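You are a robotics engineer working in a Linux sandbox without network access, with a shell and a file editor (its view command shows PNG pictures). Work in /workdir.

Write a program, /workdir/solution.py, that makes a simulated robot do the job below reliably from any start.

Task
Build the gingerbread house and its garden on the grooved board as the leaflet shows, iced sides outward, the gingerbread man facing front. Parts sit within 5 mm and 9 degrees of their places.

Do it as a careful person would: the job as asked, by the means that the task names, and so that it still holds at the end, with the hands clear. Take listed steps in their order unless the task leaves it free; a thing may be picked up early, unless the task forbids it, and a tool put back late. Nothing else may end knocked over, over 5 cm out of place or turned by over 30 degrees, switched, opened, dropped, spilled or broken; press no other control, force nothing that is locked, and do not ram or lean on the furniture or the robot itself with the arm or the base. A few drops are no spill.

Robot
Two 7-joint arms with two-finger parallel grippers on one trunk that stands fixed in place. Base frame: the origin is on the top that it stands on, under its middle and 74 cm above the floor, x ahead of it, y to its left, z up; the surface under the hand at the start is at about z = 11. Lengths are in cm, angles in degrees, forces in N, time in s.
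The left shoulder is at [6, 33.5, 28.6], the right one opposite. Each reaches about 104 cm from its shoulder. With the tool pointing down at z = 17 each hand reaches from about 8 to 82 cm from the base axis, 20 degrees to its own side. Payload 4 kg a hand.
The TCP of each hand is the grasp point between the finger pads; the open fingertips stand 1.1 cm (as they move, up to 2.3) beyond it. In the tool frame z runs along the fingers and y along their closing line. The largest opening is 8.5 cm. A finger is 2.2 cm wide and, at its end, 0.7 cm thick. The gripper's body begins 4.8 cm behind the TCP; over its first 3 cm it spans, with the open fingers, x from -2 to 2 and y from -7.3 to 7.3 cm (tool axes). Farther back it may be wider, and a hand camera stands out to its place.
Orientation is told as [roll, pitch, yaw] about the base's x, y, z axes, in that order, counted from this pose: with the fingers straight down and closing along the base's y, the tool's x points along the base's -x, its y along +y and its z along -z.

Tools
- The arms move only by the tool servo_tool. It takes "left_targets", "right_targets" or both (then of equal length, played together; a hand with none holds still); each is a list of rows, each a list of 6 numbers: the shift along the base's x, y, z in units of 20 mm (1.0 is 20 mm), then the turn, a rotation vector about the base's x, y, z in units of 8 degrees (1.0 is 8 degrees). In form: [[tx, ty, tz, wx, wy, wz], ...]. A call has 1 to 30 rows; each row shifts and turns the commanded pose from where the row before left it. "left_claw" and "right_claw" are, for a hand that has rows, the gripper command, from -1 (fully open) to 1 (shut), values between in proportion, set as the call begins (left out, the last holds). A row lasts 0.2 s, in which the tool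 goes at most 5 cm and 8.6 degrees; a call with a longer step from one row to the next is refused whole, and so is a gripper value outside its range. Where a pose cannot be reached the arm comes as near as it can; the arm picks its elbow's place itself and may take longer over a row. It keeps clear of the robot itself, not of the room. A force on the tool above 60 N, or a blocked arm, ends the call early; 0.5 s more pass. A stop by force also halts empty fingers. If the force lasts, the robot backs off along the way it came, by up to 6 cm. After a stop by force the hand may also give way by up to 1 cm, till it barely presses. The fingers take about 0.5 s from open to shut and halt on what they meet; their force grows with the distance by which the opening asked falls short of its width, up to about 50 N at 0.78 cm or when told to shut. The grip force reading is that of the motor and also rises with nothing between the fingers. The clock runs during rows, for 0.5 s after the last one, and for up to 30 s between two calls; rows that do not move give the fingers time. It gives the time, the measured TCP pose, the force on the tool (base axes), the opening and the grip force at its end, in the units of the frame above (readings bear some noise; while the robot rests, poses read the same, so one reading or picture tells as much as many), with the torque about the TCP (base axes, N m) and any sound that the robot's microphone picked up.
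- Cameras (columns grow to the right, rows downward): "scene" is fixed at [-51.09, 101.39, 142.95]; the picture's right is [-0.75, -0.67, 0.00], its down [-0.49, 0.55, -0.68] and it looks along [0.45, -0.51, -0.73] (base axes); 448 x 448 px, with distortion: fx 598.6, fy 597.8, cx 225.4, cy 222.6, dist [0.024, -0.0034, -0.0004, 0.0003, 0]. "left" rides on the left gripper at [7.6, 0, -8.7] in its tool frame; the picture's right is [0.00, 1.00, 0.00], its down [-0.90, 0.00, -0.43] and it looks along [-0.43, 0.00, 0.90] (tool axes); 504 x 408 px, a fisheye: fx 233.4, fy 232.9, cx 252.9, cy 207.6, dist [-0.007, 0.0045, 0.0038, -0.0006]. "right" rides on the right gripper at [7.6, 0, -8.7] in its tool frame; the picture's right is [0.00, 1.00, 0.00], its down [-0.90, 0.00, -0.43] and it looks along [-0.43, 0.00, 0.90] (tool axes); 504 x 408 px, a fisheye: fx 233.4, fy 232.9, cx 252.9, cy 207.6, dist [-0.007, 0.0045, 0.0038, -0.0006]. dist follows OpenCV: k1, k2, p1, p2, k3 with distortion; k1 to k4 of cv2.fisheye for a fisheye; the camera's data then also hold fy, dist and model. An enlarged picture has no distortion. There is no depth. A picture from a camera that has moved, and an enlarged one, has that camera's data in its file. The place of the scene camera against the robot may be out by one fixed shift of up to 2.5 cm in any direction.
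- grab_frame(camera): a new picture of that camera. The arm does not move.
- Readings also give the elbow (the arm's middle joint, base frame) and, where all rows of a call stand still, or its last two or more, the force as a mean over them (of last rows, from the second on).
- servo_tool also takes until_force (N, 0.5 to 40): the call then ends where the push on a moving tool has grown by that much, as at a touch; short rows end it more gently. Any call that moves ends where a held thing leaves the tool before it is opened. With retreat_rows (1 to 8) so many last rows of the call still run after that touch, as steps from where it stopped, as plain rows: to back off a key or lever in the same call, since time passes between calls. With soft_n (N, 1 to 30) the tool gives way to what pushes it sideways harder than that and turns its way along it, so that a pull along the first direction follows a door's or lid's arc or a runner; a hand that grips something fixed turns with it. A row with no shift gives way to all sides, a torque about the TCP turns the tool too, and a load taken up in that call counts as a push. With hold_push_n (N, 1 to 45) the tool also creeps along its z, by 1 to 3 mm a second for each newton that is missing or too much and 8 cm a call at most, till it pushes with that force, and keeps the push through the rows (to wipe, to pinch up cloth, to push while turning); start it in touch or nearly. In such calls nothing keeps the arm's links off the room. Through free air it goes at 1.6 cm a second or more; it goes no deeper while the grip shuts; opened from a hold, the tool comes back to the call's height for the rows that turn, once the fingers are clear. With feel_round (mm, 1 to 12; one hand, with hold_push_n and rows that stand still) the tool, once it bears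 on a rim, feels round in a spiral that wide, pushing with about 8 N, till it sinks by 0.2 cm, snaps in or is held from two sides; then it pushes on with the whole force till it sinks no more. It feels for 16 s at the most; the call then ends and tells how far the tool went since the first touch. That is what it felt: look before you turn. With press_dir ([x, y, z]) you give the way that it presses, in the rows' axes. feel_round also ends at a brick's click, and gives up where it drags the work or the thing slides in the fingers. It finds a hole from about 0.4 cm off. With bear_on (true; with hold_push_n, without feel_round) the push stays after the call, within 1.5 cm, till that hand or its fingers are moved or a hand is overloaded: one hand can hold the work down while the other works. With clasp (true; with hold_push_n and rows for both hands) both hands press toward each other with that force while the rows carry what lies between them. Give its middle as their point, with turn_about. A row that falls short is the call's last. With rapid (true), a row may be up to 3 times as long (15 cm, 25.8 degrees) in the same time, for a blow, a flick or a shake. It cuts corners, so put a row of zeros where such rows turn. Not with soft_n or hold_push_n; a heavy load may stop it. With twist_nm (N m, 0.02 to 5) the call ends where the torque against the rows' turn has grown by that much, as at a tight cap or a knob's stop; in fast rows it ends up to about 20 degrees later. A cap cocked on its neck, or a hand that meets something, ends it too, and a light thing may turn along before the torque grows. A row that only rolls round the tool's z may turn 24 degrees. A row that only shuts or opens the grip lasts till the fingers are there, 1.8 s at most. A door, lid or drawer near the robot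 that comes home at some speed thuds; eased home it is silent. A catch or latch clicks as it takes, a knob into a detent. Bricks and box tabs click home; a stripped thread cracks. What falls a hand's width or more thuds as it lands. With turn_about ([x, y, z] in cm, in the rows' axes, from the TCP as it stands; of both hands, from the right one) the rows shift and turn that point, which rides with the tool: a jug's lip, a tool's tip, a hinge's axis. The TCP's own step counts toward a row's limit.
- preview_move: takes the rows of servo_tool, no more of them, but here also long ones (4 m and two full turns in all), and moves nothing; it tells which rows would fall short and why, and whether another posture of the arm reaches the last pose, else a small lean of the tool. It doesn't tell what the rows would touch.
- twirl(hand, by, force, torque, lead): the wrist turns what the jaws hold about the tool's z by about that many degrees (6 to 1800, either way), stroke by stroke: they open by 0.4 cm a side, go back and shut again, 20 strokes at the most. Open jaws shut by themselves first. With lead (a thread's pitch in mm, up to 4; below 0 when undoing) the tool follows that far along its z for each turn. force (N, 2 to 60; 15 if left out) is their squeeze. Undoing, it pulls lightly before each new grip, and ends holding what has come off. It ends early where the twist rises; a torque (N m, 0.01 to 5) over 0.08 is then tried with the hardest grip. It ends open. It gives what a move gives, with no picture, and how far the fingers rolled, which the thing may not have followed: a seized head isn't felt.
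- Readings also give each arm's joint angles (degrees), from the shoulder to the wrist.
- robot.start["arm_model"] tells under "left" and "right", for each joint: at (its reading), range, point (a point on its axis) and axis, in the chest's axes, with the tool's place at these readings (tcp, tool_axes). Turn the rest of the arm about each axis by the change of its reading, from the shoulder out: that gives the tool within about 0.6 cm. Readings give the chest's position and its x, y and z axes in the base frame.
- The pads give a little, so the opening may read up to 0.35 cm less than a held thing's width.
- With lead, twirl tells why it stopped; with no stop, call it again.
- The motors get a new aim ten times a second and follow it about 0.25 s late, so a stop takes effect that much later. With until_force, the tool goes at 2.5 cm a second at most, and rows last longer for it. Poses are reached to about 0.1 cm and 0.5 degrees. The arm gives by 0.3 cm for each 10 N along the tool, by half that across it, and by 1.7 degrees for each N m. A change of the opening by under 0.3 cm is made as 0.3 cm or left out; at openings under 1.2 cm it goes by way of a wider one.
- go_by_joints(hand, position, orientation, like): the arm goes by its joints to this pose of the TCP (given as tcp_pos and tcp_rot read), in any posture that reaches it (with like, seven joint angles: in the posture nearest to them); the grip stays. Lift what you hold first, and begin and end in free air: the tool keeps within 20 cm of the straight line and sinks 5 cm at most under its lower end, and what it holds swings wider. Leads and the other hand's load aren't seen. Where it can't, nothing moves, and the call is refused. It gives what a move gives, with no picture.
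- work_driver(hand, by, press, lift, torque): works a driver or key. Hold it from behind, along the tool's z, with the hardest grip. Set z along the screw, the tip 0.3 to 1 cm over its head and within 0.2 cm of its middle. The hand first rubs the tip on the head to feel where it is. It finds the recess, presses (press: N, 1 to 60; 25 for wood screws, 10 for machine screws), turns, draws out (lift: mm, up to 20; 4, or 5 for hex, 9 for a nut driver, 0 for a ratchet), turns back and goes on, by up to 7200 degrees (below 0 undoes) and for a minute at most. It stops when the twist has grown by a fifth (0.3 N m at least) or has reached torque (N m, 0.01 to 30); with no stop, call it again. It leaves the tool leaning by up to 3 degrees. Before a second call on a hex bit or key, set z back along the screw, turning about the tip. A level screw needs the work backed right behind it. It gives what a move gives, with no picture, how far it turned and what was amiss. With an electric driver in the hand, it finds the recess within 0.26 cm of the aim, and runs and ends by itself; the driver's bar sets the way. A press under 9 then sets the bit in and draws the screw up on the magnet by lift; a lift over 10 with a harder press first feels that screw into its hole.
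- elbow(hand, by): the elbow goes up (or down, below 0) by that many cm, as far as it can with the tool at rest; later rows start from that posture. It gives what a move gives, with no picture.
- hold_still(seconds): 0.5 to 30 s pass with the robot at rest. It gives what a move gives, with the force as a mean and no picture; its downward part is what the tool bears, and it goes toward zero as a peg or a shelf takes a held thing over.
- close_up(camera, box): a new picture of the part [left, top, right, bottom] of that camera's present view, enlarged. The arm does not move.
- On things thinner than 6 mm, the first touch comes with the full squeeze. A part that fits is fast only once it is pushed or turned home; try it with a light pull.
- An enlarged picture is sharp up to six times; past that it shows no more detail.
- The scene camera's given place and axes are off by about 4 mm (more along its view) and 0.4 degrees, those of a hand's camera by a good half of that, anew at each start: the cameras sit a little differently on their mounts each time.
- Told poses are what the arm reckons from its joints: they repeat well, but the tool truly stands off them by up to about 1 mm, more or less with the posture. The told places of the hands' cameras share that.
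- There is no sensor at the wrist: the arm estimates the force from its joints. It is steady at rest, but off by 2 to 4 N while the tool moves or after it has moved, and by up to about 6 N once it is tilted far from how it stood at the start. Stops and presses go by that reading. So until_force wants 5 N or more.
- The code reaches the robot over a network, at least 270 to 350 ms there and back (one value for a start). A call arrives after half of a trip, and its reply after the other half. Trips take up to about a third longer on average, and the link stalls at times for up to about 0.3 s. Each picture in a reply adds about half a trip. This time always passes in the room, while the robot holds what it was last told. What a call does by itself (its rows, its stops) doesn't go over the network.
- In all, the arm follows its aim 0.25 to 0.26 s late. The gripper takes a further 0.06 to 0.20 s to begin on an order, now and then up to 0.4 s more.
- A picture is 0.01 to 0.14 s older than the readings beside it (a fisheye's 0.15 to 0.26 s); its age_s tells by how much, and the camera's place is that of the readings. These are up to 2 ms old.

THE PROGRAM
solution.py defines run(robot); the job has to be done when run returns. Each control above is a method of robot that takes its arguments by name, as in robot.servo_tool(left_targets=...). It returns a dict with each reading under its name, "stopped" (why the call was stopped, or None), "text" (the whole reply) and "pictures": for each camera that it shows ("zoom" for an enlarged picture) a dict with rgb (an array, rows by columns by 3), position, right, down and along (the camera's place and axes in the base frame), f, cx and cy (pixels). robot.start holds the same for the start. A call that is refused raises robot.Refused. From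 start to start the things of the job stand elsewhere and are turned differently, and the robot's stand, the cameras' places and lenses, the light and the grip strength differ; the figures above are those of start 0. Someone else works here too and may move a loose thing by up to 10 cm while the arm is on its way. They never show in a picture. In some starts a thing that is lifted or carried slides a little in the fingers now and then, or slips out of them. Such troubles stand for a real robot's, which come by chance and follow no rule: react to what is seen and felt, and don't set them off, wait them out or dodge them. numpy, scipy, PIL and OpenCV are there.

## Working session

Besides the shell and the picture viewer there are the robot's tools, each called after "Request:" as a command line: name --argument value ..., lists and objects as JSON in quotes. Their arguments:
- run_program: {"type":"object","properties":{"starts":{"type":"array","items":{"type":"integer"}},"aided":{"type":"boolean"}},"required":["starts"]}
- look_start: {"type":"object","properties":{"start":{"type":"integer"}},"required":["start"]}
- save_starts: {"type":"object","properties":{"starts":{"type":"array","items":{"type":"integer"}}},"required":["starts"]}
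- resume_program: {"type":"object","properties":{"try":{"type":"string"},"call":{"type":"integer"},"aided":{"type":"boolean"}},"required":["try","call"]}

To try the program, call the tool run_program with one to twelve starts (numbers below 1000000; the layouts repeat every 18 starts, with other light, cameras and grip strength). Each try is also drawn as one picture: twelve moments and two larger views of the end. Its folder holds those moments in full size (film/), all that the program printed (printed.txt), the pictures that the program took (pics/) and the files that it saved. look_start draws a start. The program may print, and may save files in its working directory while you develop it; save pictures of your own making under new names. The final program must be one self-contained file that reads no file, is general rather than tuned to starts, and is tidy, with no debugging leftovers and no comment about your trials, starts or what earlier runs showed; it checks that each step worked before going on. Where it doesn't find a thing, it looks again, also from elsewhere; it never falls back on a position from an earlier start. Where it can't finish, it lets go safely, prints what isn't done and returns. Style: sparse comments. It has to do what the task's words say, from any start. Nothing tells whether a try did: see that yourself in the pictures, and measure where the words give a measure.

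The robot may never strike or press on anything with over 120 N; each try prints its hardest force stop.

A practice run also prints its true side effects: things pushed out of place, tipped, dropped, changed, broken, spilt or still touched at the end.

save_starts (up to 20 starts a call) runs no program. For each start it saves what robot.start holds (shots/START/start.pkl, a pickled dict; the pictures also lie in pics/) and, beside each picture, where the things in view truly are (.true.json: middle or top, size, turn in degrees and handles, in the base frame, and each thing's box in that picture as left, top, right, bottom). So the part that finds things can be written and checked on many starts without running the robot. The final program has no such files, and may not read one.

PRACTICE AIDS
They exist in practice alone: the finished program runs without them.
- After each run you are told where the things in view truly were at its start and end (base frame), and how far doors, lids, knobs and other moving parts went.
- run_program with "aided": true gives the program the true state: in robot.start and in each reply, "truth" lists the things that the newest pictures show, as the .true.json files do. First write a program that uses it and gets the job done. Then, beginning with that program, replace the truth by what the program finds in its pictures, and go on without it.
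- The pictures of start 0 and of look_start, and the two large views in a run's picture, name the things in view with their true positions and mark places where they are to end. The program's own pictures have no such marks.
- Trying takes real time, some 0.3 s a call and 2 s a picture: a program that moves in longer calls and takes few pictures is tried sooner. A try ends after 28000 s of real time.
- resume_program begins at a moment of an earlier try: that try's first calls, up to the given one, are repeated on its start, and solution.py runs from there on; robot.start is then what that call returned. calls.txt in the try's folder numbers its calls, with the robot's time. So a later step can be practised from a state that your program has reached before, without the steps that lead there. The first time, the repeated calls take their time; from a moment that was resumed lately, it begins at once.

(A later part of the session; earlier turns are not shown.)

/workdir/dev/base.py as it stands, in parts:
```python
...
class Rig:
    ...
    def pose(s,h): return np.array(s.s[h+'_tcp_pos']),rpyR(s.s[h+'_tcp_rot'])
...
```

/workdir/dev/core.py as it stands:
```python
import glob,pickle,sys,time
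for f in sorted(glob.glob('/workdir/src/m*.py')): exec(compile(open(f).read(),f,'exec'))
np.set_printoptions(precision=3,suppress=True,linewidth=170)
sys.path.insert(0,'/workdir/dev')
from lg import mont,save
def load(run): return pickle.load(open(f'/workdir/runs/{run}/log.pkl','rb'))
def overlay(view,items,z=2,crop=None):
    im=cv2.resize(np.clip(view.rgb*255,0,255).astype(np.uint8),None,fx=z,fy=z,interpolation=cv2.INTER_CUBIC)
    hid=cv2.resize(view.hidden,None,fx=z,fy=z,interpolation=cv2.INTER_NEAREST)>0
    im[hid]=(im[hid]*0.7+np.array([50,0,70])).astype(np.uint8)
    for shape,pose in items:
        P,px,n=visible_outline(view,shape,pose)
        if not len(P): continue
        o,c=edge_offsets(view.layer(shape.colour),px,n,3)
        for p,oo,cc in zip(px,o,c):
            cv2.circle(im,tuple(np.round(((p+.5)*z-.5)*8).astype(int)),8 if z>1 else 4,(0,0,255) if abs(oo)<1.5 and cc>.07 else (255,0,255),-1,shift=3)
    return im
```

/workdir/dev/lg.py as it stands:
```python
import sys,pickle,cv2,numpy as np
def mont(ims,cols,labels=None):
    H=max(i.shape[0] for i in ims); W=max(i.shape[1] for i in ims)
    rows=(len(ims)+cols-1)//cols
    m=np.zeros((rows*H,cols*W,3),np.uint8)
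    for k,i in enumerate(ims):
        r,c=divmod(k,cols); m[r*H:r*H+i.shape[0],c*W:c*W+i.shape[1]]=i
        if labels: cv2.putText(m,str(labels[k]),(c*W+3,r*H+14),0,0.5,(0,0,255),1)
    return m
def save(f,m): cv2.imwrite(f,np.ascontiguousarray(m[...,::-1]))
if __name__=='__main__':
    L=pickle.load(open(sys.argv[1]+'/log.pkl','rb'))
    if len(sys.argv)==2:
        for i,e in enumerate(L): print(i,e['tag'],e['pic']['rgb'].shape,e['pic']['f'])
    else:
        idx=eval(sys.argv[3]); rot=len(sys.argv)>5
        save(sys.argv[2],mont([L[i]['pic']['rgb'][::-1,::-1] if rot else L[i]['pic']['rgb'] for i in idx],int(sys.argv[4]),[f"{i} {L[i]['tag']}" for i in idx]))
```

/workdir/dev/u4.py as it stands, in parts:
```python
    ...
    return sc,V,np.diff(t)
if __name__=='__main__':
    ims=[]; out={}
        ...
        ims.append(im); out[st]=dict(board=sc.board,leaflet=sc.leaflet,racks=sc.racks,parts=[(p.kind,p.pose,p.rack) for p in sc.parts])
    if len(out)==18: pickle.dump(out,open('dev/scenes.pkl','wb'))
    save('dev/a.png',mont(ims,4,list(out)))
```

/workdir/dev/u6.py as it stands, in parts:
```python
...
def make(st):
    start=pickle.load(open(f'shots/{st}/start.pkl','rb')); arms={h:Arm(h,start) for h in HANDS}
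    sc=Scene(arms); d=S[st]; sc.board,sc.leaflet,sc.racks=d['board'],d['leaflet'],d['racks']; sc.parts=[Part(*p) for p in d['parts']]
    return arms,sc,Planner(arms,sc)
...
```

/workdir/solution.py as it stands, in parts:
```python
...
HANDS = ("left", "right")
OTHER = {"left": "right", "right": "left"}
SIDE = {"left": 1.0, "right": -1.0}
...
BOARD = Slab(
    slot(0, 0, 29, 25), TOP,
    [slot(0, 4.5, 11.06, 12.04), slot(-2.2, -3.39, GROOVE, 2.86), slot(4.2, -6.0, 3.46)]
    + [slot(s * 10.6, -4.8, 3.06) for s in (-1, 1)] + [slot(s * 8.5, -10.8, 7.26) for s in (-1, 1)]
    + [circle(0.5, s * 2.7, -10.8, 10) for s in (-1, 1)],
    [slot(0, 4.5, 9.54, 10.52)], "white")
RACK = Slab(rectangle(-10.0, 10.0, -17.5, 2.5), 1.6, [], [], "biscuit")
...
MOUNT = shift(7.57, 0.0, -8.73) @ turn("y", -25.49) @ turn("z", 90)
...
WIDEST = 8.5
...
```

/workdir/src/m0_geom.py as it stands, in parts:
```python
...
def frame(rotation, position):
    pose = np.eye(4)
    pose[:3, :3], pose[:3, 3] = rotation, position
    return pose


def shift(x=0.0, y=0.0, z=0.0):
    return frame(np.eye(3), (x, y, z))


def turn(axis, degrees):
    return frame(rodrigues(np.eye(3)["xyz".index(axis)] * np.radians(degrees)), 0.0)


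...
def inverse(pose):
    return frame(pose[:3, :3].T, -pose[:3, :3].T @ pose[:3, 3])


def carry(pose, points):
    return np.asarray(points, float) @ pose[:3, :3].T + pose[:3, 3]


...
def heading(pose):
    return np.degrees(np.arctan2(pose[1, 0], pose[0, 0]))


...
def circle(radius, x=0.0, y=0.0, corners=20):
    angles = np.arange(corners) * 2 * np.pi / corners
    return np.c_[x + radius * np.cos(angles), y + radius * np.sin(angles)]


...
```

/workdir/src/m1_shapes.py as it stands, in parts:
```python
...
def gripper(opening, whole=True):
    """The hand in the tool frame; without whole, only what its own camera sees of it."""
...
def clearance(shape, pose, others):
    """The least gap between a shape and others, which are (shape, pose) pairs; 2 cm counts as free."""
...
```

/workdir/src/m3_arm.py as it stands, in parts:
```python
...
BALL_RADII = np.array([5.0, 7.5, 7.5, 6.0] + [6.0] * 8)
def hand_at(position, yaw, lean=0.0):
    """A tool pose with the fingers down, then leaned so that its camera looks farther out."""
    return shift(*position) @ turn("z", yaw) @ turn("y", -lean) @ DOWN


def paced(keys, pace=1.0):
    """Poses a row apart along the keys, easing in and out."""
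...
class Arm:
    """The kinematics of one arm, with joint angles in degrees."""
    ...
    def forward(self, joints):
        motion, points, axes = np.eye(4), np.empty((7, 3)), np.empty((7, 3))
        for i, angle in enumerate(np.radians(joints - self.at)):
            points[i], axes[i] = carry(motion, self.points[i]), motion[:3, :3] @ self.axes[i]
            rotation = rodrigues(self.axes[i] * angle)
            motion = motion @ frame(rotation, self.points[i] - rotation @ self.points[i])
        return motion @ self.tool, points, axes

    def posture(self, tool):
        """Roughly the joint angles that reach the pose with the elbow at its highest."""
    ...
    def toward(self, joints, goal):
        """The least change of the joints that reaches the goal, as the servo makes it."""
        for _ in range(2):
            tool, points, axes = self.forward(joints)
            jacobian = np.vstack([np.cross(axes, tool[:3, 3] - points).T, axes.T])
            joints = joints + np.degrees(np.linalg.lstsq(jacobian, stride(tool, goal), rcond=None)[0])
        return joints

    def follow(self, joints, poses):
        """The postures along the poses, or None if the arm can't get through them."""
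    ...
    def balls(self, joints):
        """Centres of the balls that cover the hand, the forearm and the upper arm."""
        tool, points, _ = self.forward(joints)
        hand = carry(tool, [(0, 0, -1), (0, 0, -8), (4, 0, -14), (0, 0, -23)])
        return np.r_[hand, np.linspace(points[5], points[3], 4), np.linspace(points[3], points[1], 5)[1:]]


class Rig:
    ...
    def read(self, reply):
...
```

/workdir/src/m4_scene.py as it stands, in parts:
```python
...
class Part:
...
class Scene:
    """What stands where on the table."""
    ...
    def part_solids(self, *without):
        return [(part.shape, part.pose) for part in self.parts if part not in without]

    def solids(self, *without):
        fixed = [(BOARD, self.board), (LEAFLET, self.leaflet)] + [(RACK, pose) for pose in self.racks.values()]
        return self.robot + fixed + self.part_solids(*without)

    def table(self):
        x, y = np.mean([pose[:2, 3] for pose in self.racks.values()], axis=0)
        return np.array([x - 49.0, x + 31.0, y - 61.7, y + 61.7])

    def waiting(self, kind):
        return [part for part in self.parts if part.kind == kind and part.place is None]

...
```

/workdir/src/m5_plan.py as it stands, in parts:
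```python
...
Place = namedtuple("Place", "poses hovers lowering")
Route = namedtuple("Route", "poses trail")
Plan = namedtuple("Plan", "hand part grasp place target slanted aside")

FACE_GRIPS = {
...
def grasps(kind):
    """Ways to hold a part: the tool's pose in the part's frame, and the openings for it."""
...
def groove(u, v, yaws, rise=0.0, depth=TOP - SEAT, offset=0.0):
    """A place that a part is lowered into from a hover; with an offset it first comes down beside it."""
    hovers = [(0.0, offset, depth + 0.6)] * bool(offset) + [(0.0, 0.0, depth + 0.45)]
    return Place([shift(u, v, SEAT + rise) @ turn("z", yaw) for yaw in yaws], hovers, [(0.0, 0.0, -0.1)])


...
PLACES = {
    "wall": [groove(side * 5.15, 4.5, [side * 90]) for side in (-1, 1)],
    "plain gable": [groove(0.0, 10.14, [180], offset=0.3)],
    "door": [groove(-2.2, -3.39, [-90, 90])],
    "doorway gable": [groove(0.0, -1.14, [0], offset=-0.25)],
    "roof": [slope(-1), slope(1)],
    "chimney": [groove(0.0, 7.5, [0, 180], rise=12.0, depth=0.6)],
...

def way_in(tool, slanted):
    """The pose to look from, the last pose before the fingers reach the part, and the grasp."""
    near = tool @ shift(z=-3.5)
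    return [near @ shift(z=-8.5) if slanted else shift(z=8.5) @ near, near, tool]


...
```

View /workdir/dev/a.png

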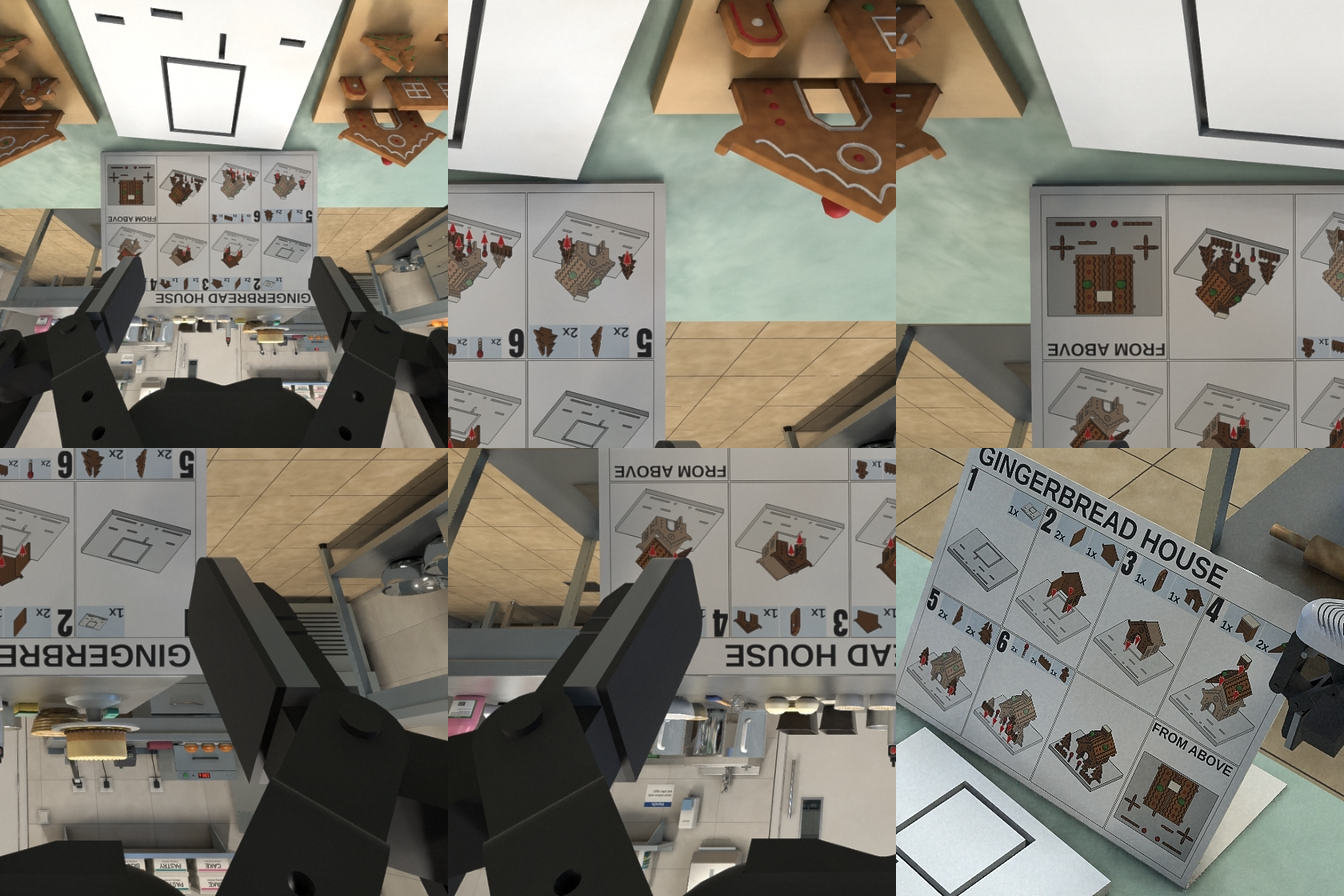

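```bash
cd /workdir; python3 - <<'EOF'
s=open('src/m5_plan.py').read()
s=s.replace('''    "door": [groove(-2.2, -3.39, [-90, 90])],
    "doorway gable": [groove(0.0, -1.14, [0], offset=-0.25)],
''','''    "doorway gable": [groove(0.0, -1.14, [0], offset=-0.3)],
    "door": [groove(-2.2, -3.39, [-90, 90])],
''')
open('src/m5_plan.py','w').write(s)
EOF
python3 dev/u7.py 1 door 12; python3 dev/u7.py 7 "upper tree" 12;  python3 dev/u7.py 7 fence 14; python3 dev/u7.py 7 chimney 14
```

```text
board [33.472 21.935] -91.39325110336453 {'left': array([43.424, 48.295]), 'right': array([43.542, -6.514])}
44
1.24 left [38. 41.] g [-0.3  0.   5. ] z [ 0.26  0.   -0.97] yaw -90->179 up 0.12 in -0.23 -0.23 put -1.67 -1.67 ... True
1.51 left [38. 41.] g [-0.3  0.   5.5] z [ 0.26  0.   -0.97] yaw -90->179 up 0.38 in -0.06 -0.06 put -1.26 -1.26 ... True
2.35 left [38. 41.] g [-0.5  0.   4.9] z [ 0.5   0.   -0.87] yaw -90->179 up -0.05 in -0.47 -0.47 put -1.21 -1.21 ... True
2.55 left [38. 41.] g [ 0.3 -0.   5. ] z [-0.26  0.   -0.97] yaw 90->179 up 0.74 in 0.58 0.58 put -1.67 -1.67 ... True
2.65 left [38. 41.] g [-0.5  0.   5.4] z [ 0.5   0.   -0.87] yaw -90->179 up 0.19 in -0.29 -0.29 put -1.24 -1.24 ... True
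2.79 left [38. 41.] g [ 0.3 -0.   5.5] z [-0.26  0.   -0.97] yaw 90->179 up 1.00 in 0.68 0.68 put -1.26 -1.26 ... True
3.47 left [38. 41.] g [ 0.5 -0.   4.9] z [-0.5   0.   -0.87] yaw 90->179 up 0.48 in 0.46 0.46 put -1.21 -1.21 ... True
3.76 left [38. 41.] g [ 0.5 -0.   5.4] z [-0.5   0.   -0.87] yaw 90->179 up 0.69 in 0.67 0.67 put -1.24 -1.24 ... True
3.85 left [38. 41.] g [-0.  0.  5.] z [ 0.  0. -1.] yaw -90->179 up 0.42 in -0.07 -0.07 put 0.05 0.05 ... True
3.94 left [38. 41.] g [-0.   0.   5.5] z [ 0.  0. -1.] yaw -90->179 up 0.60 in 0.15 0.15 put 0.05 0.05 ... True
4.53 left [38. 41.] g [ 0. -0.  5.] z [-0.  0. -1.] yaw 90->179 up 0.42 in -0.07 -0.07 put 0.05 0.05 ... True
4.62 left [38. 41.] g [ 0.  -0.   5.5] z [-0.  0. -1.] yaw 90->179 up 0.60 in 0.15 0.15 put 0.05 0.05 ... True
board [21.359 -6.049] -88.74425964268802 {'left': array([28.565, 23.519]), 'right': array([ 28.487, -31.279])}
84
2.11 left [ 18. -36.] g [-0.3  0.   9.1] z [ 0.26 -0.   -0.97] yaw 90->1 up -0.37 in -0.75 -0.75 put 0.06 0.15 x False
3.63 left [ 18. -36.] g [-0.3  0.   9.1] z [ 0.26 -0.   -0.97] yaw 90->-179 up -0.37 in -0.75 -0.75 put 0.06 0.15 x False
3.92 right [19. 28.] g [-0.   0.   9.1] z [ 0.  0. -1.] yaw -90->-179 up -0.11 in -0.36 -0.36 put 0.20 0.21 x False
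4.13 right [19. 28.] g [0.3 0.  9.1] z [-0.26  0.   -0.97] yaw -90->-179 up 0.73 in 0.79 0.79 put 0.06 0.15 ... False
4.31 right [19. 28.] g [0.3 0.  9.1] z [-0.26  0.   -0.97] yaw -90->1 up 0.73 in 0.79 0.79 put 0.06 0.15 ... False
4.41 left [ 18. -36.] g [-0.3  0.   9.1] z [ 0.26  0.   -0.97] yaw -90->-179 up -0.37 in -0.75 -0.75 put 0.06 0.15 x False
4.62 left [ 18. -36.] g [-0.3  0.   9.1] z [ 0.26 -0.   -0.97] yaw 90->1 up -0.37 in -0.75 -0.75 put 0.06 0.15 x False
4.64 right [19. 28.] g [-0.   0.   9.1] z [ 0.  0. -1.] yaw -90->1 up -0.11 in -0.36 -0.36 put 0.20 0.21 x False
4.66 left [ 18. -36.] g [-0.5  0.   9. ] z [ 0.5   0.   -0.87] yaw -90->-179 up -0.06 in -0.07 -0.07 put -0.07 0.04 x False
4.66 left [ 18. -36.] g [-0.5  0.   9. ] z [ 0.5  -0.   -0.87] yaw 90->1 up -0.06 in -0.07 -0.07 put -0.07 0.04 x False
4.75 right [19. 28.] g [0.3 0.  9.1] z [-0.26  0.   -0.97] yaw -90->1 up 0.73 in 0.79 0.79 put 0.06 0.15 ... False
5.03 left [ 18. -36.] g [-0.3  0.   9.1] z [ 0.26 -0.   -0.97] yaw 90->-179 up -0.37 in -0.75 -0.75 put 0.06 0.15 x False
board [21.359 -6.049] -88.74425964268802 {'left': array([28.565, 23.519]), 'right': array([ 28.487, -31.279])}
113
2.95 right [14. 28.] g [-0.   0.   4.1] z [ 0.  0. -1.] yaw -90->-89 up -2.50 in -2.50 -2.50 put -2.76 -2.97 x False
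3.13 right [14. 28.] g [-0.   0.   4.5] z [ 0.  0. -1.] yaw -90->-89 up -2.90 in -2.90 -2.90 put -2.76 -2.68 x False
3.46 left [ 13. -35.] g [ 0.  -0.   4.1] z [-0.  0. -1.] yaw 90->91 up -3.77 in -3.92 -3.92 put -2.76 -2.97 x False
3.60 right [14. 28.] g [1.4 0.  4.4] z [ 0.  0. -1.] yaw -90->-89 up -2.80 in -2.80 -2.80 put -2.01 -2.01 x False
3.61 right [14. 28.] g [-1.4  0.   4.4] z [ 0.  0. -1.] yaw -90->-89 up -2.80 in -2.80 -2.80 put -1.54 -1.53 x False
3.63 left [ 13. -35.] g [ 0.  -0.   4.5] z [-0.  0. -1.] yaw 90->91 up -3.77 in -3.92 -3.92 put -2.76 -2.68 x False
3.96 left [ 13. -35.] g [-1.4 -0.   4.4] z [-0.  0. -1.] yaw 90->91 up -3.85 in -4.01 -4.01 put -1.54 -1.53 x False
4.10 right [14. 28.] g [-2.6  0.   4.4] z [ 0.  0. -1.] yaw -90->-89 up -3.32 in -3.44 -3.44 put -0.38 -0.39 x False
4.17 right [14. 28.] g [2.6 0.  4.4] z [ 0.  0. -1.] yaw -90->-89 up -2.80 in -2.80 -2.80 put -1.87 -1.87 x False
4.22 left [ 13. -35.] g [ 0.  -0.   4.1] z [-0.  0. -1.] yaw 90->91 up -3.77 in -3.92 -3.92 put 0.23 0.05 x False
4.24 left [ 13. -35.] g [-2.6 -0.   4.4] z [-0.  0. -1.] yaw 90->91 up -3.77 in -3.93 -3.93 put -0.38 -0.39 x False
4.54 left [ 13. -35.] g [ 0.  -0.   4.5] z [-0.  0. -1.] yaw 90->91 up -3.77 in -3.92 -3.92 put 0.44 0.25 x False
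4.55 left [ 13. -35.] g [-1.4 -0.   4.4] z [-0.  0. -1.] yaw 90->91 up -3.85 in -4.01 -4.01 put 0.40 0.29 x False
4.60 left [ 13. -35.] g [-2.6 -0.   4.4] z [-0.  0. -1.] yaw 90->91 up -3.77 in -3.93 -3.93 put 0.28 -0.02 x False
board [21.359 -6.049] -88.74425964268802 {'left': array([28.565, 23.519]), 'right': array([ 28.487, -31.279])}
28
3.29 left [  5. -42.] g [0.3 0.  5. ] z [-0.26  0.   -0.97] yaw 64->91 up -6.08 in -6.08 -6.08 put 1.18 1.21 x False
3.37 left [  5. -42.] g [ 0.3 -0.   5. ] z [-0.26  0.   -0.97] yaw -116->91 up -6.08 in -6.08 -6.08 put 1.18 1.21 x False
3.45 left [  5. -42.] g [ 0.6 -0.   4.9] z [-0.5   0.   -0.87] yaw -116->91 up -6.18 in -6.18 -6.18 put 1.04 1.05 x False
4.01 left [  5. -42.] g [0.3 0.  5. ] z [-0.26  0.   -0.97] yaw 64->-89 up -6.08 in -6.08 -6.08 put 1.18 1.21 x False
4.46 left [  5. -42.] g [0.6 0.  4.9] z [-0.5   0.   -0.87] yaw 64->91 up -6.18 in -6.18 -6.18 put 1.04 1.05 x False
4.68 left [  5. -42.] g [ 0.3 -0.   5. ] z [-0.26  0.   -0.97] yaw -116->-89 up -6.08 in -6.08 -6.08 put 1.18 1.21 x False
4.86 left [  5. -42.] g [0.6 0.  4.9] z [-0.5   0.   -0.87] yaw 64->-89 up -6.18 in -6.18 -6.18 put 1.04 1.05 x False
4.96 left [  5. -42.] g [ 0.6 -0.   4.9] z [-0.5   0.   -0.87] yaw -116->-89 up -6.18 in -6.18 -6.18 put 1.04 1.05 x False
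5.80 right [  5. -42.] g [-0.8  0.   4.7] z [ 0.71  0.   -0.71] yaw 64->-89 up 0.42 in -0.01 -0.01 put 1.23 1.28 x False
5.90 left [  5. -42.] g [0.  0.5 4.8] z [-0.   -0.5  -0.87] yaw -26->-179 up -3.23 in -3.33 -3.33 put 1.40 1.85 x False
6.55 left [  5. -42.] g [0.  0.5 4.8] z [-0.   -0.5  -0.87] yaw 154->1 up -3.23 in -3.33 -3.33 put 1.40 1.85 x False
6.73 left [  5. -42.] g [0.  0.5 4.8] z [-0.   -0.5  -0.87] yaw -26->1 up -3.23 in -3.33 -3.33 put 1.40 1.85 x False
6.99 left [  5. -42.] g [0.  0.5 4.8] z [-0.   -0.5  -0.87] yaw 154->-179 up -3.23 in -3.33 -3.33 put 1.40 1.85 x False
7.86 left [  5. -42.] g [0.  0.8 4.7] z [-0.   -0.71 -0.71] yaw -26->-179 up -2.51 in -2.89 -2.89 put 1.40 1.85 x False
```

```bash
cd /workdir; cat > dev/u8.py <<'EOF'
from u6 import *
for st in range(18):
    arms,sc,pl=make(st)
    print(st,'gx %.1f gy %.1f %.1f'%(sc.racks['left'][0,3],sc.racks['left'][1,3],sc.racks['right'][1,3]),'board',np.round(sc.board[:2,3]),round(heading(sc.board)+90),' '.join(f'{p.kind[:2]}({p.pose[0,3]:.0f},{p.pose[1,3]:.0f})' for p in sc.parts if not p.rack),np.round(arms['left'].points[0,:2],1))
print(arms['left'].limits)
EOF
python3 dev/u8.py
```

```text
0 gx 43.5 gy 28.3 -26.4 board [38.  2.] -1 ro(36,49) ro(63,-32) ch(39,-43) po(17,8) po(15,23) [ 6. 33.]
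1 gx 43.4 gy 48.3 -6.5 board [33. 22.] -1 ro(15,-22) ro(15,65) ch(13,-2) po(38,60) po(54,-4) [ 6. 33.]
2 gx 38.6 gy 38.5 -16.3 board [30.  9.] 2 ro(34,-37) ro(18,59) ch(60,-17) po(52,-11) po(16,29) [ 6. 33.]
3 gx 43.5 gy 38.4 -16.4 board [33.  9.] 2 ro(34,60) ro(23,-38) ch(60,-26) po(56,-17) po(46,28) [ 6. 33.]
4 gx 43.5 gy 38.5 -16.6 board [34. 13.] 1 ro(36,61) ro(35,-39) ch(50,-27) po(31,-6) po(15,46) [ 6. 33.]
5 gx 43.6 gy 38.4 -16.4 board [33. 12.] 5 ro(20,-38) ro(39,61) ch(50,-30) po(43,49) po(14,-14) [ 6. 33.]
6 gx 33.7 gy 28.5 -26.4 board [25. -0.] 0 ro(26,-48) ro(11,47) ch(14,-41) po(37,24) po(55,-36) [ 6. 33.]
7 gx 28.6 gy 23.5 -31.3 board [21. -6.] 1 ro(42,-48) ro(33,43) ch(5,-42) po(34,-25) po(3,7) [ 6. 33.]
8 gx 43.5 gy 38.4 -16.3 board [34.  9.] 0 ro(29,-36) ro(27,61) ch(61,-15) po(22,-9) po(16,40) [ 6. 33.]
9 gx 43.7 gy 38.4 -16.4 board [38. 11.] -4 ro(15,49) ro(21,-35) ch(57,-21) po(47,-7) po(53,41) [ 6. 33.]
10 gx 38.6 gy 28.5 -26.5 board [33.  1.] -5 ro(34,47) ro(22,-48) ch(34,-44) po(42,22) po(12,-13) [ 6. 33.]
11 gx 43.4 gy 33.5 -21.5 board [37.  7.] -7 ro(21,53) ro(22,-45) ch(11,-21) po(43,-34) po(50,37) [ 6. 33.]
12 gx 43.4 gy 28.3 -26.5 board [32.  2.] 5 ro(19,-27) ro(26,51) ch(52,-29) po(44,42) po(41,-40) [ 6. 33.]
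13 gx 38.6 gy 23.4 -31.4 board [29. -3.] -1 ro(47,-55) ro(21,44) ch(28,-52) po(45,9) po(21,-53) [ 6. 33.]
14 gx 28.4 gy 23.4 -31.5 board [21. -5.] 2 ro(21,45) ro(20,-54) ch(43,-40) po(29,-42) po(21,13) [ 6. 33.]
15 gx 38.4 gy 43.7 -11.5 board [33. 16.] -3 ro(42,-32) ro(6,48) ch(49,-20) po(19,60) po(9,19) [ 6. 33.]
16 gx 43.5 gy 18.5 -36.4 board [ 38. -10.] -1 ro(22,36) ro(18,-56) ch(56,-44) po(56,22) po(22,-25) [ 6. 33.]
17 gx 38.4 gy 33.6 -21.4 board [32.  5.] -5 ro(43,-40) ro(43,54) ch(4,-17) po(51,36) po(16,-11) [ 6. 33.]
[[-175.  175.]
 [-126.  126.]
 [-175.  175.]
 [   2.  145.]
 [-175.  175.]
 [-117.  117.]
 [-175.  175.]]
```

```bash
cd /workdir; python3 - <<'EOF'
import cv2,numpy as np,pickle
ims=[]
for st in (7,14,6):
    s=pickle.load(open(f'shots/{st}/start.pkl','rb')); ims.append(cv2.resize(s['pictures']['scene']['rgb'][...,::-1],None,fx=1.4,fy=1.4,interpolation=cv2.INTER_CUBIC))
cv2.imwrite('dev/a.png',np.hstack(ims))
L=pickle.load(open('runs/010_start7/log.pkl','rb'))
cv2.imwrite('dev/b.png',np.hstack([L[i]['pic']['rgb'][...,::-1] for i in (1,3,5)]))
EOF
```

```text
(no output)
```

View /workdir/dev/a.png

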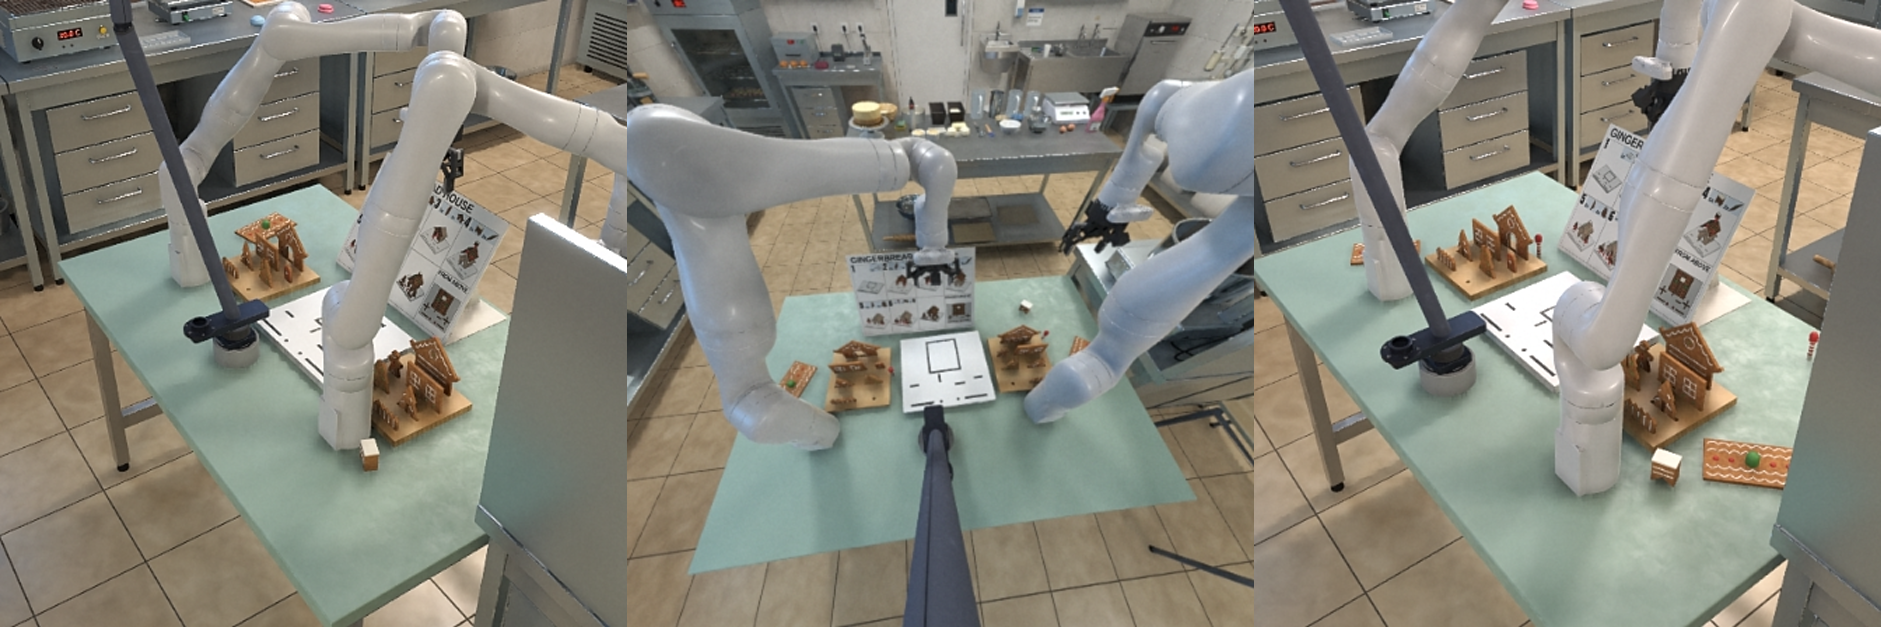

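View /workdir/dev/b.png

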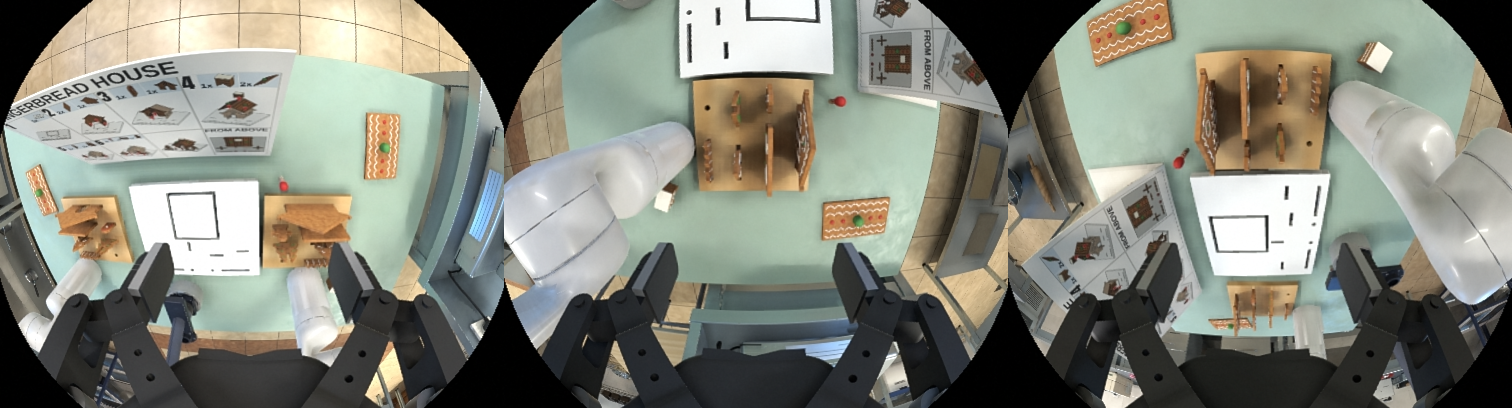

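```bash
cd /workdir; python3 - <<'EOF'
s=open('src/m5_plan.py').read()
head=s[:s.index('def way_in(')]
head=head.replace('''Route = namedtuple("Route", "poses trail")
Plan = namedtuple("Plan", "hand part grasp place target slanted aside")
''','''Route = namedtuple("Route", "poses over trail")
Plan = namedtuple("Plan", "hand part grasp place target")
''')
tail='''def backed(tool):
    return tool @ shift(z=-3.5)


def raised(tool):
    return shift(z=2.5) @ tool


def let_go(grasp):
    return round(min(grasp.width + 0.9, WIDEST), 1)


def hand_with(opening, part=None, held=None):
    """The solids of a hand and of the part that it holds, in the tool frame."""
    return [(gripper(opening), np.eye(4))] + ([(part.shape, held)] if part else [])


def room(keys, bodies, solids, enough=0.1):
    """The least clearance of the bodies on their way through the keys; less than enough ends the check."""
    least = 2.0
    for tool, (shape, pose) in itertools.product(keys[:1] + (paced(keys, 0.3) if keys[1:] else []), bodies):
        least = min(least, carry(tool @ pose, shape.corners)[:, 2].min(), clearance(shape, tool @ pose, solids))
        if least < enough:
            break
    return least


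class Planner:
    """Chooses hand, grasp and place for a part, and finds clear routes for the hands."""

    def __init__(self, arms, scene):
        self.arms, self.scene = arms, scene

    def station(self):
        """Where a held part is shown to the other hand's camera."""
        return carry(self.scene.board, (0.0, -6.5, 22.5))

    def shown(self, part, held):
        tool = hand_at((0.0, 0.0, 0.0), 180)
        return shift(*(self.station() - carry(tool @ held, part.shape.middle))) @ tool

    def rests(self, hand):
        """Where the free hand can watch from, best first, and then where it only keeps out of the way."""
        station, side, poses = self.station(), SIDE[hand], []
        best = np.degrees(np.arccos(np.clip((28.0 - station[0]) / 29.0, 0.0, 0.5)))
        for bearing, distance, height in ((best, 29, 13.5), (best, 38, 18), (40, 34, 24), (best + 20, 36, 20)):
            tool = hand_at((0.0, 0.0, 0.0), side * bearing + 180, 35 - (height - 13.5))
            eye = station + carry(turn("z", side * bearing), (distance, 0.0, height))
            poses.append(shift(*(eye - (tool @ MOUNT)[:3, 3])) @ tool)
        for bearing, distance in ((15, 36), (45, 28), (75, 26), (110, 26)):
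            place = carry(shift(*self.arms[hand].shoulder) @ turn("z", side * bearing), (distance, 0.0, 14.0))
            poses.append(hand_at(place, side * bearing + 180))
        return [tool for tool in poses
                if self.strain(hand, tool) < np.inf and room([tool], hand_with(WIDEST), self.scene.solids()) > 1.5]

    def rest_beside(self, hand, trail):
        """The best pose for the other hand while this one runs through the postures, or None."""
        other = OTHER[hand]
        return next((tool for tool in self.rests(other)
                     if self.apart({hand: trail, other: [self.arms[other].posture(tool)]})), None)

    def apart(self, trails):
        """Whether the arms keep clear of each other as they run through their postures together."""
        for step in range(max(map(len, trails.values()))):
            left, right = (self.arms[hand].balls(trails[hand][:step + 1][-1]) for hand in HANDS)
            if (np.linalg.norm(left[:, None] - right, axis=2) - BALL_RADII - BALL_RADII[:, None]).min() < 1.5:
                return False
        return True

    def links_clear(self, hand, trail):
        """Whether the arm stays over the table and off the mast."""
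        y0, y1 = self.scene.table()[2:]
        x, y, _ = np.concatenate([self.arms[hand].balls(joints)[4:-1] for joints in trail[::2]]).T
        return y0 + 5.0 < y.min() and y.max() < y1 + 10.0 and np.hypot(x, y).min() > 9.0

    def strain(self, hand, tool):
        """A cost for the posture that reaches a pose; infinite if none does."""
        arm = self.arms[hand]
        joints = arm.posture(tool)
        slack = arm.slack(joints)
        if slack < 3.0 or abs(joints[0]) > 135.0:
            return np.inf
        return max(0.0, 15.0 - slack) / 8 + max(0.0, 60.0 - joints[3]) / 15 + (abs(joints[6]) + abs(joints[4])) / 200

    def escapes(self, hand, tool, bodies, solids, ceiling):
        """Poses above the ceiling that lie in a clear straight line from the tool's."""
        rise = ceiling - min(carry(tool @ pose, shape.corners)[:, 2].min() for shape, pose in bodies)
        if rise <= 0.0:
            return [tool]
        margin = min(0.8, room([tool], bodies, solids, -np.inf) - 0.1)
        ways = [(0.0, 0.0), *[tool[:2, 2] / tool[2, 2]] * int(-0.99 < tool[2, 2] < -0.45),
                *circle(0.6, corners=8), *circle(1.3, corners=8)]
        ends = (shift(x * rise, y * rise, rise) @ tool for x, y in ways)
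        return list(itertools.islice((end for end in ends if self.strain(hand, end) < np.inf
                                      and room([tool, end], bodies, solids, margin) >= margin), 3))

    def route(self, hand, joints, lead, goals, bodies, without=None):
        """A way through the lead poses, over the top of things and down through the goals, or None.

        Route.over counts the poses before the way down. The part given as without isn't in the way.
        """
        arm, solids = self.arms[hand], self.scene.solids(without)
        lead = [arm.forward(joints)[0], *lead]
        tops = [carry(part.pose, part.shape.corners)[:, 2].max() for part in self.scene.parts if part.place]
        for ceiling in (max([13.0, *tops]) + 2.0, 22.0, 29.0):
            firsts, lasts = (self.escapes(hand, tool, bodies, solids, ceiling) for tool in (lead[-1], goals[0]))
            for first in firsts * bool(lasts):
                rise = arm.follow(joints, paced([*lead, first]))
                for last in lasts * bool(rise):
                    sweep = arm.sweep(rise[-1], last)
                    poses = paced([*lead, first, *sweep])
                    descent = paced([last, *goals], 0.6)
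                    trail = arm.follow(joints, poses + descent)
                    if trail and self.links_clear(hand, trail) and all(
                            room([tool], bodies, solids) > 0.7 for tool in paced([first, *sweep])):
                        return Route(poses + descent, len(poses), trail)
        return None

    def hover(self, plan, offset, held):
        """The tool's pose that holds the part at an offset from its place."""
        return shift(*self.scene.board[:3, :3] @ offset) @ plan.target @ inverse(held)

    def way_down(self, plan, held):
        keys = [self.hover(plan, offset, held) for offset in plan.place.hovers + plan.place.lowering]
        return [raised(keys[0]), *keys]

    def options(self, kind):
        """Plans for a part of that kind that the arms reach, with their costs."""
        places = [place for place in PLACES[kind] if all(part.place is not place for part in self.scene.parts)]
        for hand, grasp in itertools.product(HANDS, grasps(kind)):
            def cost(pose):
                crossing = SIDE[hand] * carry(inverse(self.scene.board), pose[:3, 3])[0]
                return np.clip(crossing / 5, 0.0, 3.0) + self.strain(hand, pose @ grasp.pose)

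            picks = [(cost(part.pose), part) for part in self.scene.waiting(kind)]
            puts = [(cost(self.scene.board @ pose) + (kind != "post") * 0.3 * rank, place, self.scene.board @ pose)
                    for place in places for rank, pose in enumerate(place.poses)]
            for (first, part), (second, place, target) in itertools.product(picks, puts):
                if first + second < np.inf:
                    yield grasp.cost + first + second, Plan(hand, part, grasp, place, target)

    def pick_room(self, plan):
        tool, solids = plan.part.pose @ plan.grasp.pose, self.scene.solids(plan.part)
        return min(room([tool, backed(tool)], hand_with(plan.grasp.wide), solids),
                   room([tool, raised(tool)], hand_with(plan.grasp.width), solids))

    def put_room(self, plan):
        keys, solids = self.way_down(plan, inverse(plan.grasp.pose)), self.scene.solids(plan.part)
        return min(room([keys[-1], backed(keys[-1])], hand_with(let_go(plan.grasp)), solids),
                   room(keys[::-1], hand_with(plan.grasp.width), solids))

    def fetching(self, plan, joints, lead=()):
        """The routes to the part and on to the station, and the other hand's pose meanwhile; or None."""
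        hand, part, grasp = plan[:3]
        tool, held = part.pose @ grasp.pose, inverse(grasp.pose)
        there = self.route(hand, joints, lead, [backed(tool), tool], hand_with(grasp.wide), part)
        back = there and self.route(hand, there.trail[-1], [raised(tool)], [self.shown(part, held)],
                                    hand_with(grasp.width, part, held), part)
        rest = self.rest_beside(hand, there.trail[there.over:] + back.trail) if back else None
        return None if rest is None else (there, back, rest)

    def bringing(self, plan, joints, held):
        """The route from the station to the place and the other hand's pose meanwhile; or None."""
        hand, part, grasp = plan[:3]
        keys = self.way_down(plan, held)
        route = self.route(hand, joints, [], keys[:2], hand_with(grasp.width, part, held), part)
        onward = route and self.arms[hand].follow(route.trail[-1], paced([*keys[1:], backed(keys[-1])]))
        rest = self.rest_beside(hand, route.trail + onward) if onward else None
        return None if rest is None else (route, rest)

    def plan(self, kind, joints):
        """The easiest plan with room to spare, else with less; None if there is none."""
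        options, known = sorted(self.options(kind), key=lambda option: option[0]), {}

        def once(key, work, *arguments):
            if (work, key) not in known:
                known[work, key] = work(*arguments)
            return known[work, key]

        for margin, surcharge in ((0.5, 2.0), (0.3, 5.0), (0.12, np.inf)):
            for cost, plan in options:
                hand, pick, put = plan.hand, (id(plan.part), id(plan.grasp)), (id(plan.target), id(plan.grasp))
                if cost > options[0][0] + surcharge:
                    break
                if once(pick, self.pick_room, plan) >= margin and once(put, self.put_room, plan) >= margin:
                    fetch = once((hand, pick), self.fetching, plan, joints[hand])
                    if fetch and once((hand, put), self.bringing, plan, fetch[1].trail[-1], inverse(plan.grasp.pose)):
                        return plan, fetch
        return None
'''
open('src/m5_plan.py','w').write(head+tail)
s=open('src/m4_scene.py').read()
s=s.replace('''        fixed = [(BOARD, self.board), (LEAFLET, self.leaflet)] + [(RACK, pose) for pose in self.racks.values()]
        return self.robot + fixed + self.part_solids(*without)
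''','''        middle = shift(*self.table().reshape(2, 2).mean(1))
        fixed = [(BOARD, self.board), (LEAFLET, self.leaflet), (SURROUNDINGS, middle)]
        return self.robot + fixed + [(RACK, pose) for pose in self.racks.values()] + self.part_solids(*without)
''')
open('src/m4_scene.py','w').write(s)
EOF
cat > dev/u6.py <<'EOF'
from core import *
S=pickle.load(open('dev/scenes.pkl','rb'))
def make(st):
    start=pickle.load(open(f'shots/{st}/start.pkl','rb')); arms={h:Arm(h,start) for h in HANDS}
    sc=Scene(arms); d=S[st]; sc.board,sc.leaflet,sc.racks=d['board'],d['leaflet'],d['racks']; sc.parts=[Part(*p) for p in d['parts']]
    return arms,sc,Planner(arms,sc)
def home(arms,pl): return {h:arms[h].toward(arms[h].posture(pl.rests(h)[0]),pl.rests(h)[0]) for h in HANDS}
def idx(pl,h,t): return [np.allclose(t,r) for r in pl.rests(h)].index(True)
if __name__=='__main__':
  for st in (eval(sys.argv[1]) if len(sys.argv)>1 else range(18)):
    arms,sc,pl=make(st); q=home(arms,pl); out=[]; T=time.time(); rows=0
    for kind,places in PLACES.items():
        for _ in places:
            t=time.time(); r=pl.plan(kind,q); mark=''
            if r is None: q=home(arms,pl); r=pl.plan(kind,q); mark='J'
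            if r is None: out.append(f'{kind}:FAIL'); continue
            p,(there,back,rest)=r; h=p.hand; o=OTHER[h]; g=p.grasp; held=inverse(g.pose); rm=min(pl.pick_room(p),pl.put_room(p))
            route,rest2=pl.bringing(p,back.trail[-1],held); keys=pl.way_down(p,held)
            q[h]=arms[h].follow(route.trail[-1],paced([*keys[1:],backed(keys[-1])]))[-1]; rows+=len(there.poses+back.poses+route.poses)
            for goal in (rest,pl.rest_beside(h,back.trail[-1:]),rest2):
                r=pl.route(o,q[o],[],[goal],hand_with(8.5))
                if r is None: mark+='?'
                else: q[o]=r.trail[-1]
            p.part.pose,p.part.place,p.part.rack=p.target,p.place,None
            lean=np.degrees(np.arccos(-g.pose[2,2])); i,j=idx(pl,o,rest),idx(pl,o,rest2)
            out.append(f"{kind[:2]}{h[0].upper()}{mark}"+(f"{lean:.0f}" if lean>1 else '')+('e' if g.width==7.2 else '')+(f'r{i}{j}' if i or j else '')+(f'm{rm:.2f}' if rm<.3 else '')+(f"[{time.time()-t:.0f}s]" if time.time()-t>3.5 else '')+(f"(j3={q[h][2]:.0f})" if abs(q[h][2])>50 else ''))
    print(st,' '.join(out),rows,f'{time.time()-T:.0f}s',flush=True)
EOF
(timeout 550 python3 dev/u6.py "range(0,18,2)" > /tmp/a.txt 2>&1 &) ; timeout 550 python3 dev/u6.py "range(1,18,2)"; sleep 5; cat /tmp/a.txt
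```

```text
1 waL15 waR plR15 doL door:FAIL roL12 roR27 chR15 loR loL15 upRm0.20 upLm0.20 maR feR15 feL45 poR poL?30r01 835 16s
3 waL15 waR15 plR doL doL15 roL roR27 chR loR loL15 upRm0.20 upLm0.20 maR feR15 feL15e poR poL15r01 910 12s
5 waL15 waR15 plR doL doR15r30 roL12 roR27 chR loR loL15 upRm0.20 upLm0.20 maR feR15 feL15e poL15r01 poR15 906 21s
7 waR30 waRr41 plRr01 doL15r01 doL15 roR???r04 roR???27r50[100s] chimney:FAIL loL15 loLr41 upper tree:FAIL upper tree:FAIL maLr41 fence:FAIL fence:FAIL poR15 post:FAIL 599 112s
9 waL15 waR15 plR doL doR15r20 roL27 roR27 chR loR loL upRm0.20 upLm0.20 maR feR15 feL15e poR poL15r01 864 10s
11 waL15 waR15 plR doLr01 doL15 roL12 roR20 chR30 loR loL upRm0.20 upLm0.20 maR feR15 feL30r01 poR poL 951 11s
13 waR15 waL15 plR doLr01 doL15 roRr03 roL27r05 chR loL15 loR15 upRr40m0.20 upper tree:FAIL maR feRr41 feR15e poL poR15(j3=-54) 855 11s
15 waL15 waR plR doL doR15r20 roR12 roL27 chR loR loL15 upRm0.20 upLm0.20 maR feR15 feL15e poR poL15r01 841 11s
17 waL15 waR15 plR doLr01 doL15 roR roL chLr10 loR loL15 upRm0.20 upper tree:FAIL maR feR30r01 feR15r41 poL poR15r01 895 10s
0 waL15 waR15 plR doL doL15 roR roL12 chR loR loL upRm0.20 upLm0.20 maR feR15 feL15 poL15r01 poL30r03 905 16s
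2 waL15 waR plR doLr01 doL15 roL12 roR12 chR loR loL15 upRm0.20 upLm0.20 maR feR15 feR15r41 poR poL30r01(j3=-51) 888 12s
4 waL15 waR15 plR doL doR15r20 roL roR12 chR loR loL15 upRm0.20 upLm0.20 maR feR15 feL15e poR poL30r01 881 12s
6 waL15 waR30 plR doLr01 doL15(j3=-52) roR12 roL27 chR45 loL???15(j3=-56) loL???r42[6s](j3=-50) upL???r40m0.20 upRJr40m0.20 maR feL45r01m0.13[4s] feL15r41m0.14[4s] poR poL 948 29s
8 waL15 waR15 plR doL doL15 roL12 roR20 chR loR loL15 upRm0.20 upLm0.20 maR feR15 feL15e poR poL30r01 910 11s
10 waL15 waR15 plR doL doL15 roL12 roR20 chR15 loR15 loL15 upLr40m0.20 upRr40m0.20 maR feLr40 feL30r04 poL poR15r01 911 11s
12 waR15 waL15 plR doL doL15 roL12 roR27 chR(j3=-50) loR(j3=-55) loL upRm0.20 upLm0.20 maR feL15 feR30r01 poR poL 941 11s
14 waR30 waRr41 plRr01 doL15r01 doL15 roR20 roL27 chRr01 loL15 loL15r25 upper tree:FAIL upper tree:FAIL maLr41 fence:FAIL fence:FAIL poR15 poL 694 13s
16 waR15 waL15 plR doL doL15 roR12 roL27 chR loL loR upLm0.20 upRm0.20 maR feL15 feR15e poL poR15r01(j3=-57) 891 10s
```

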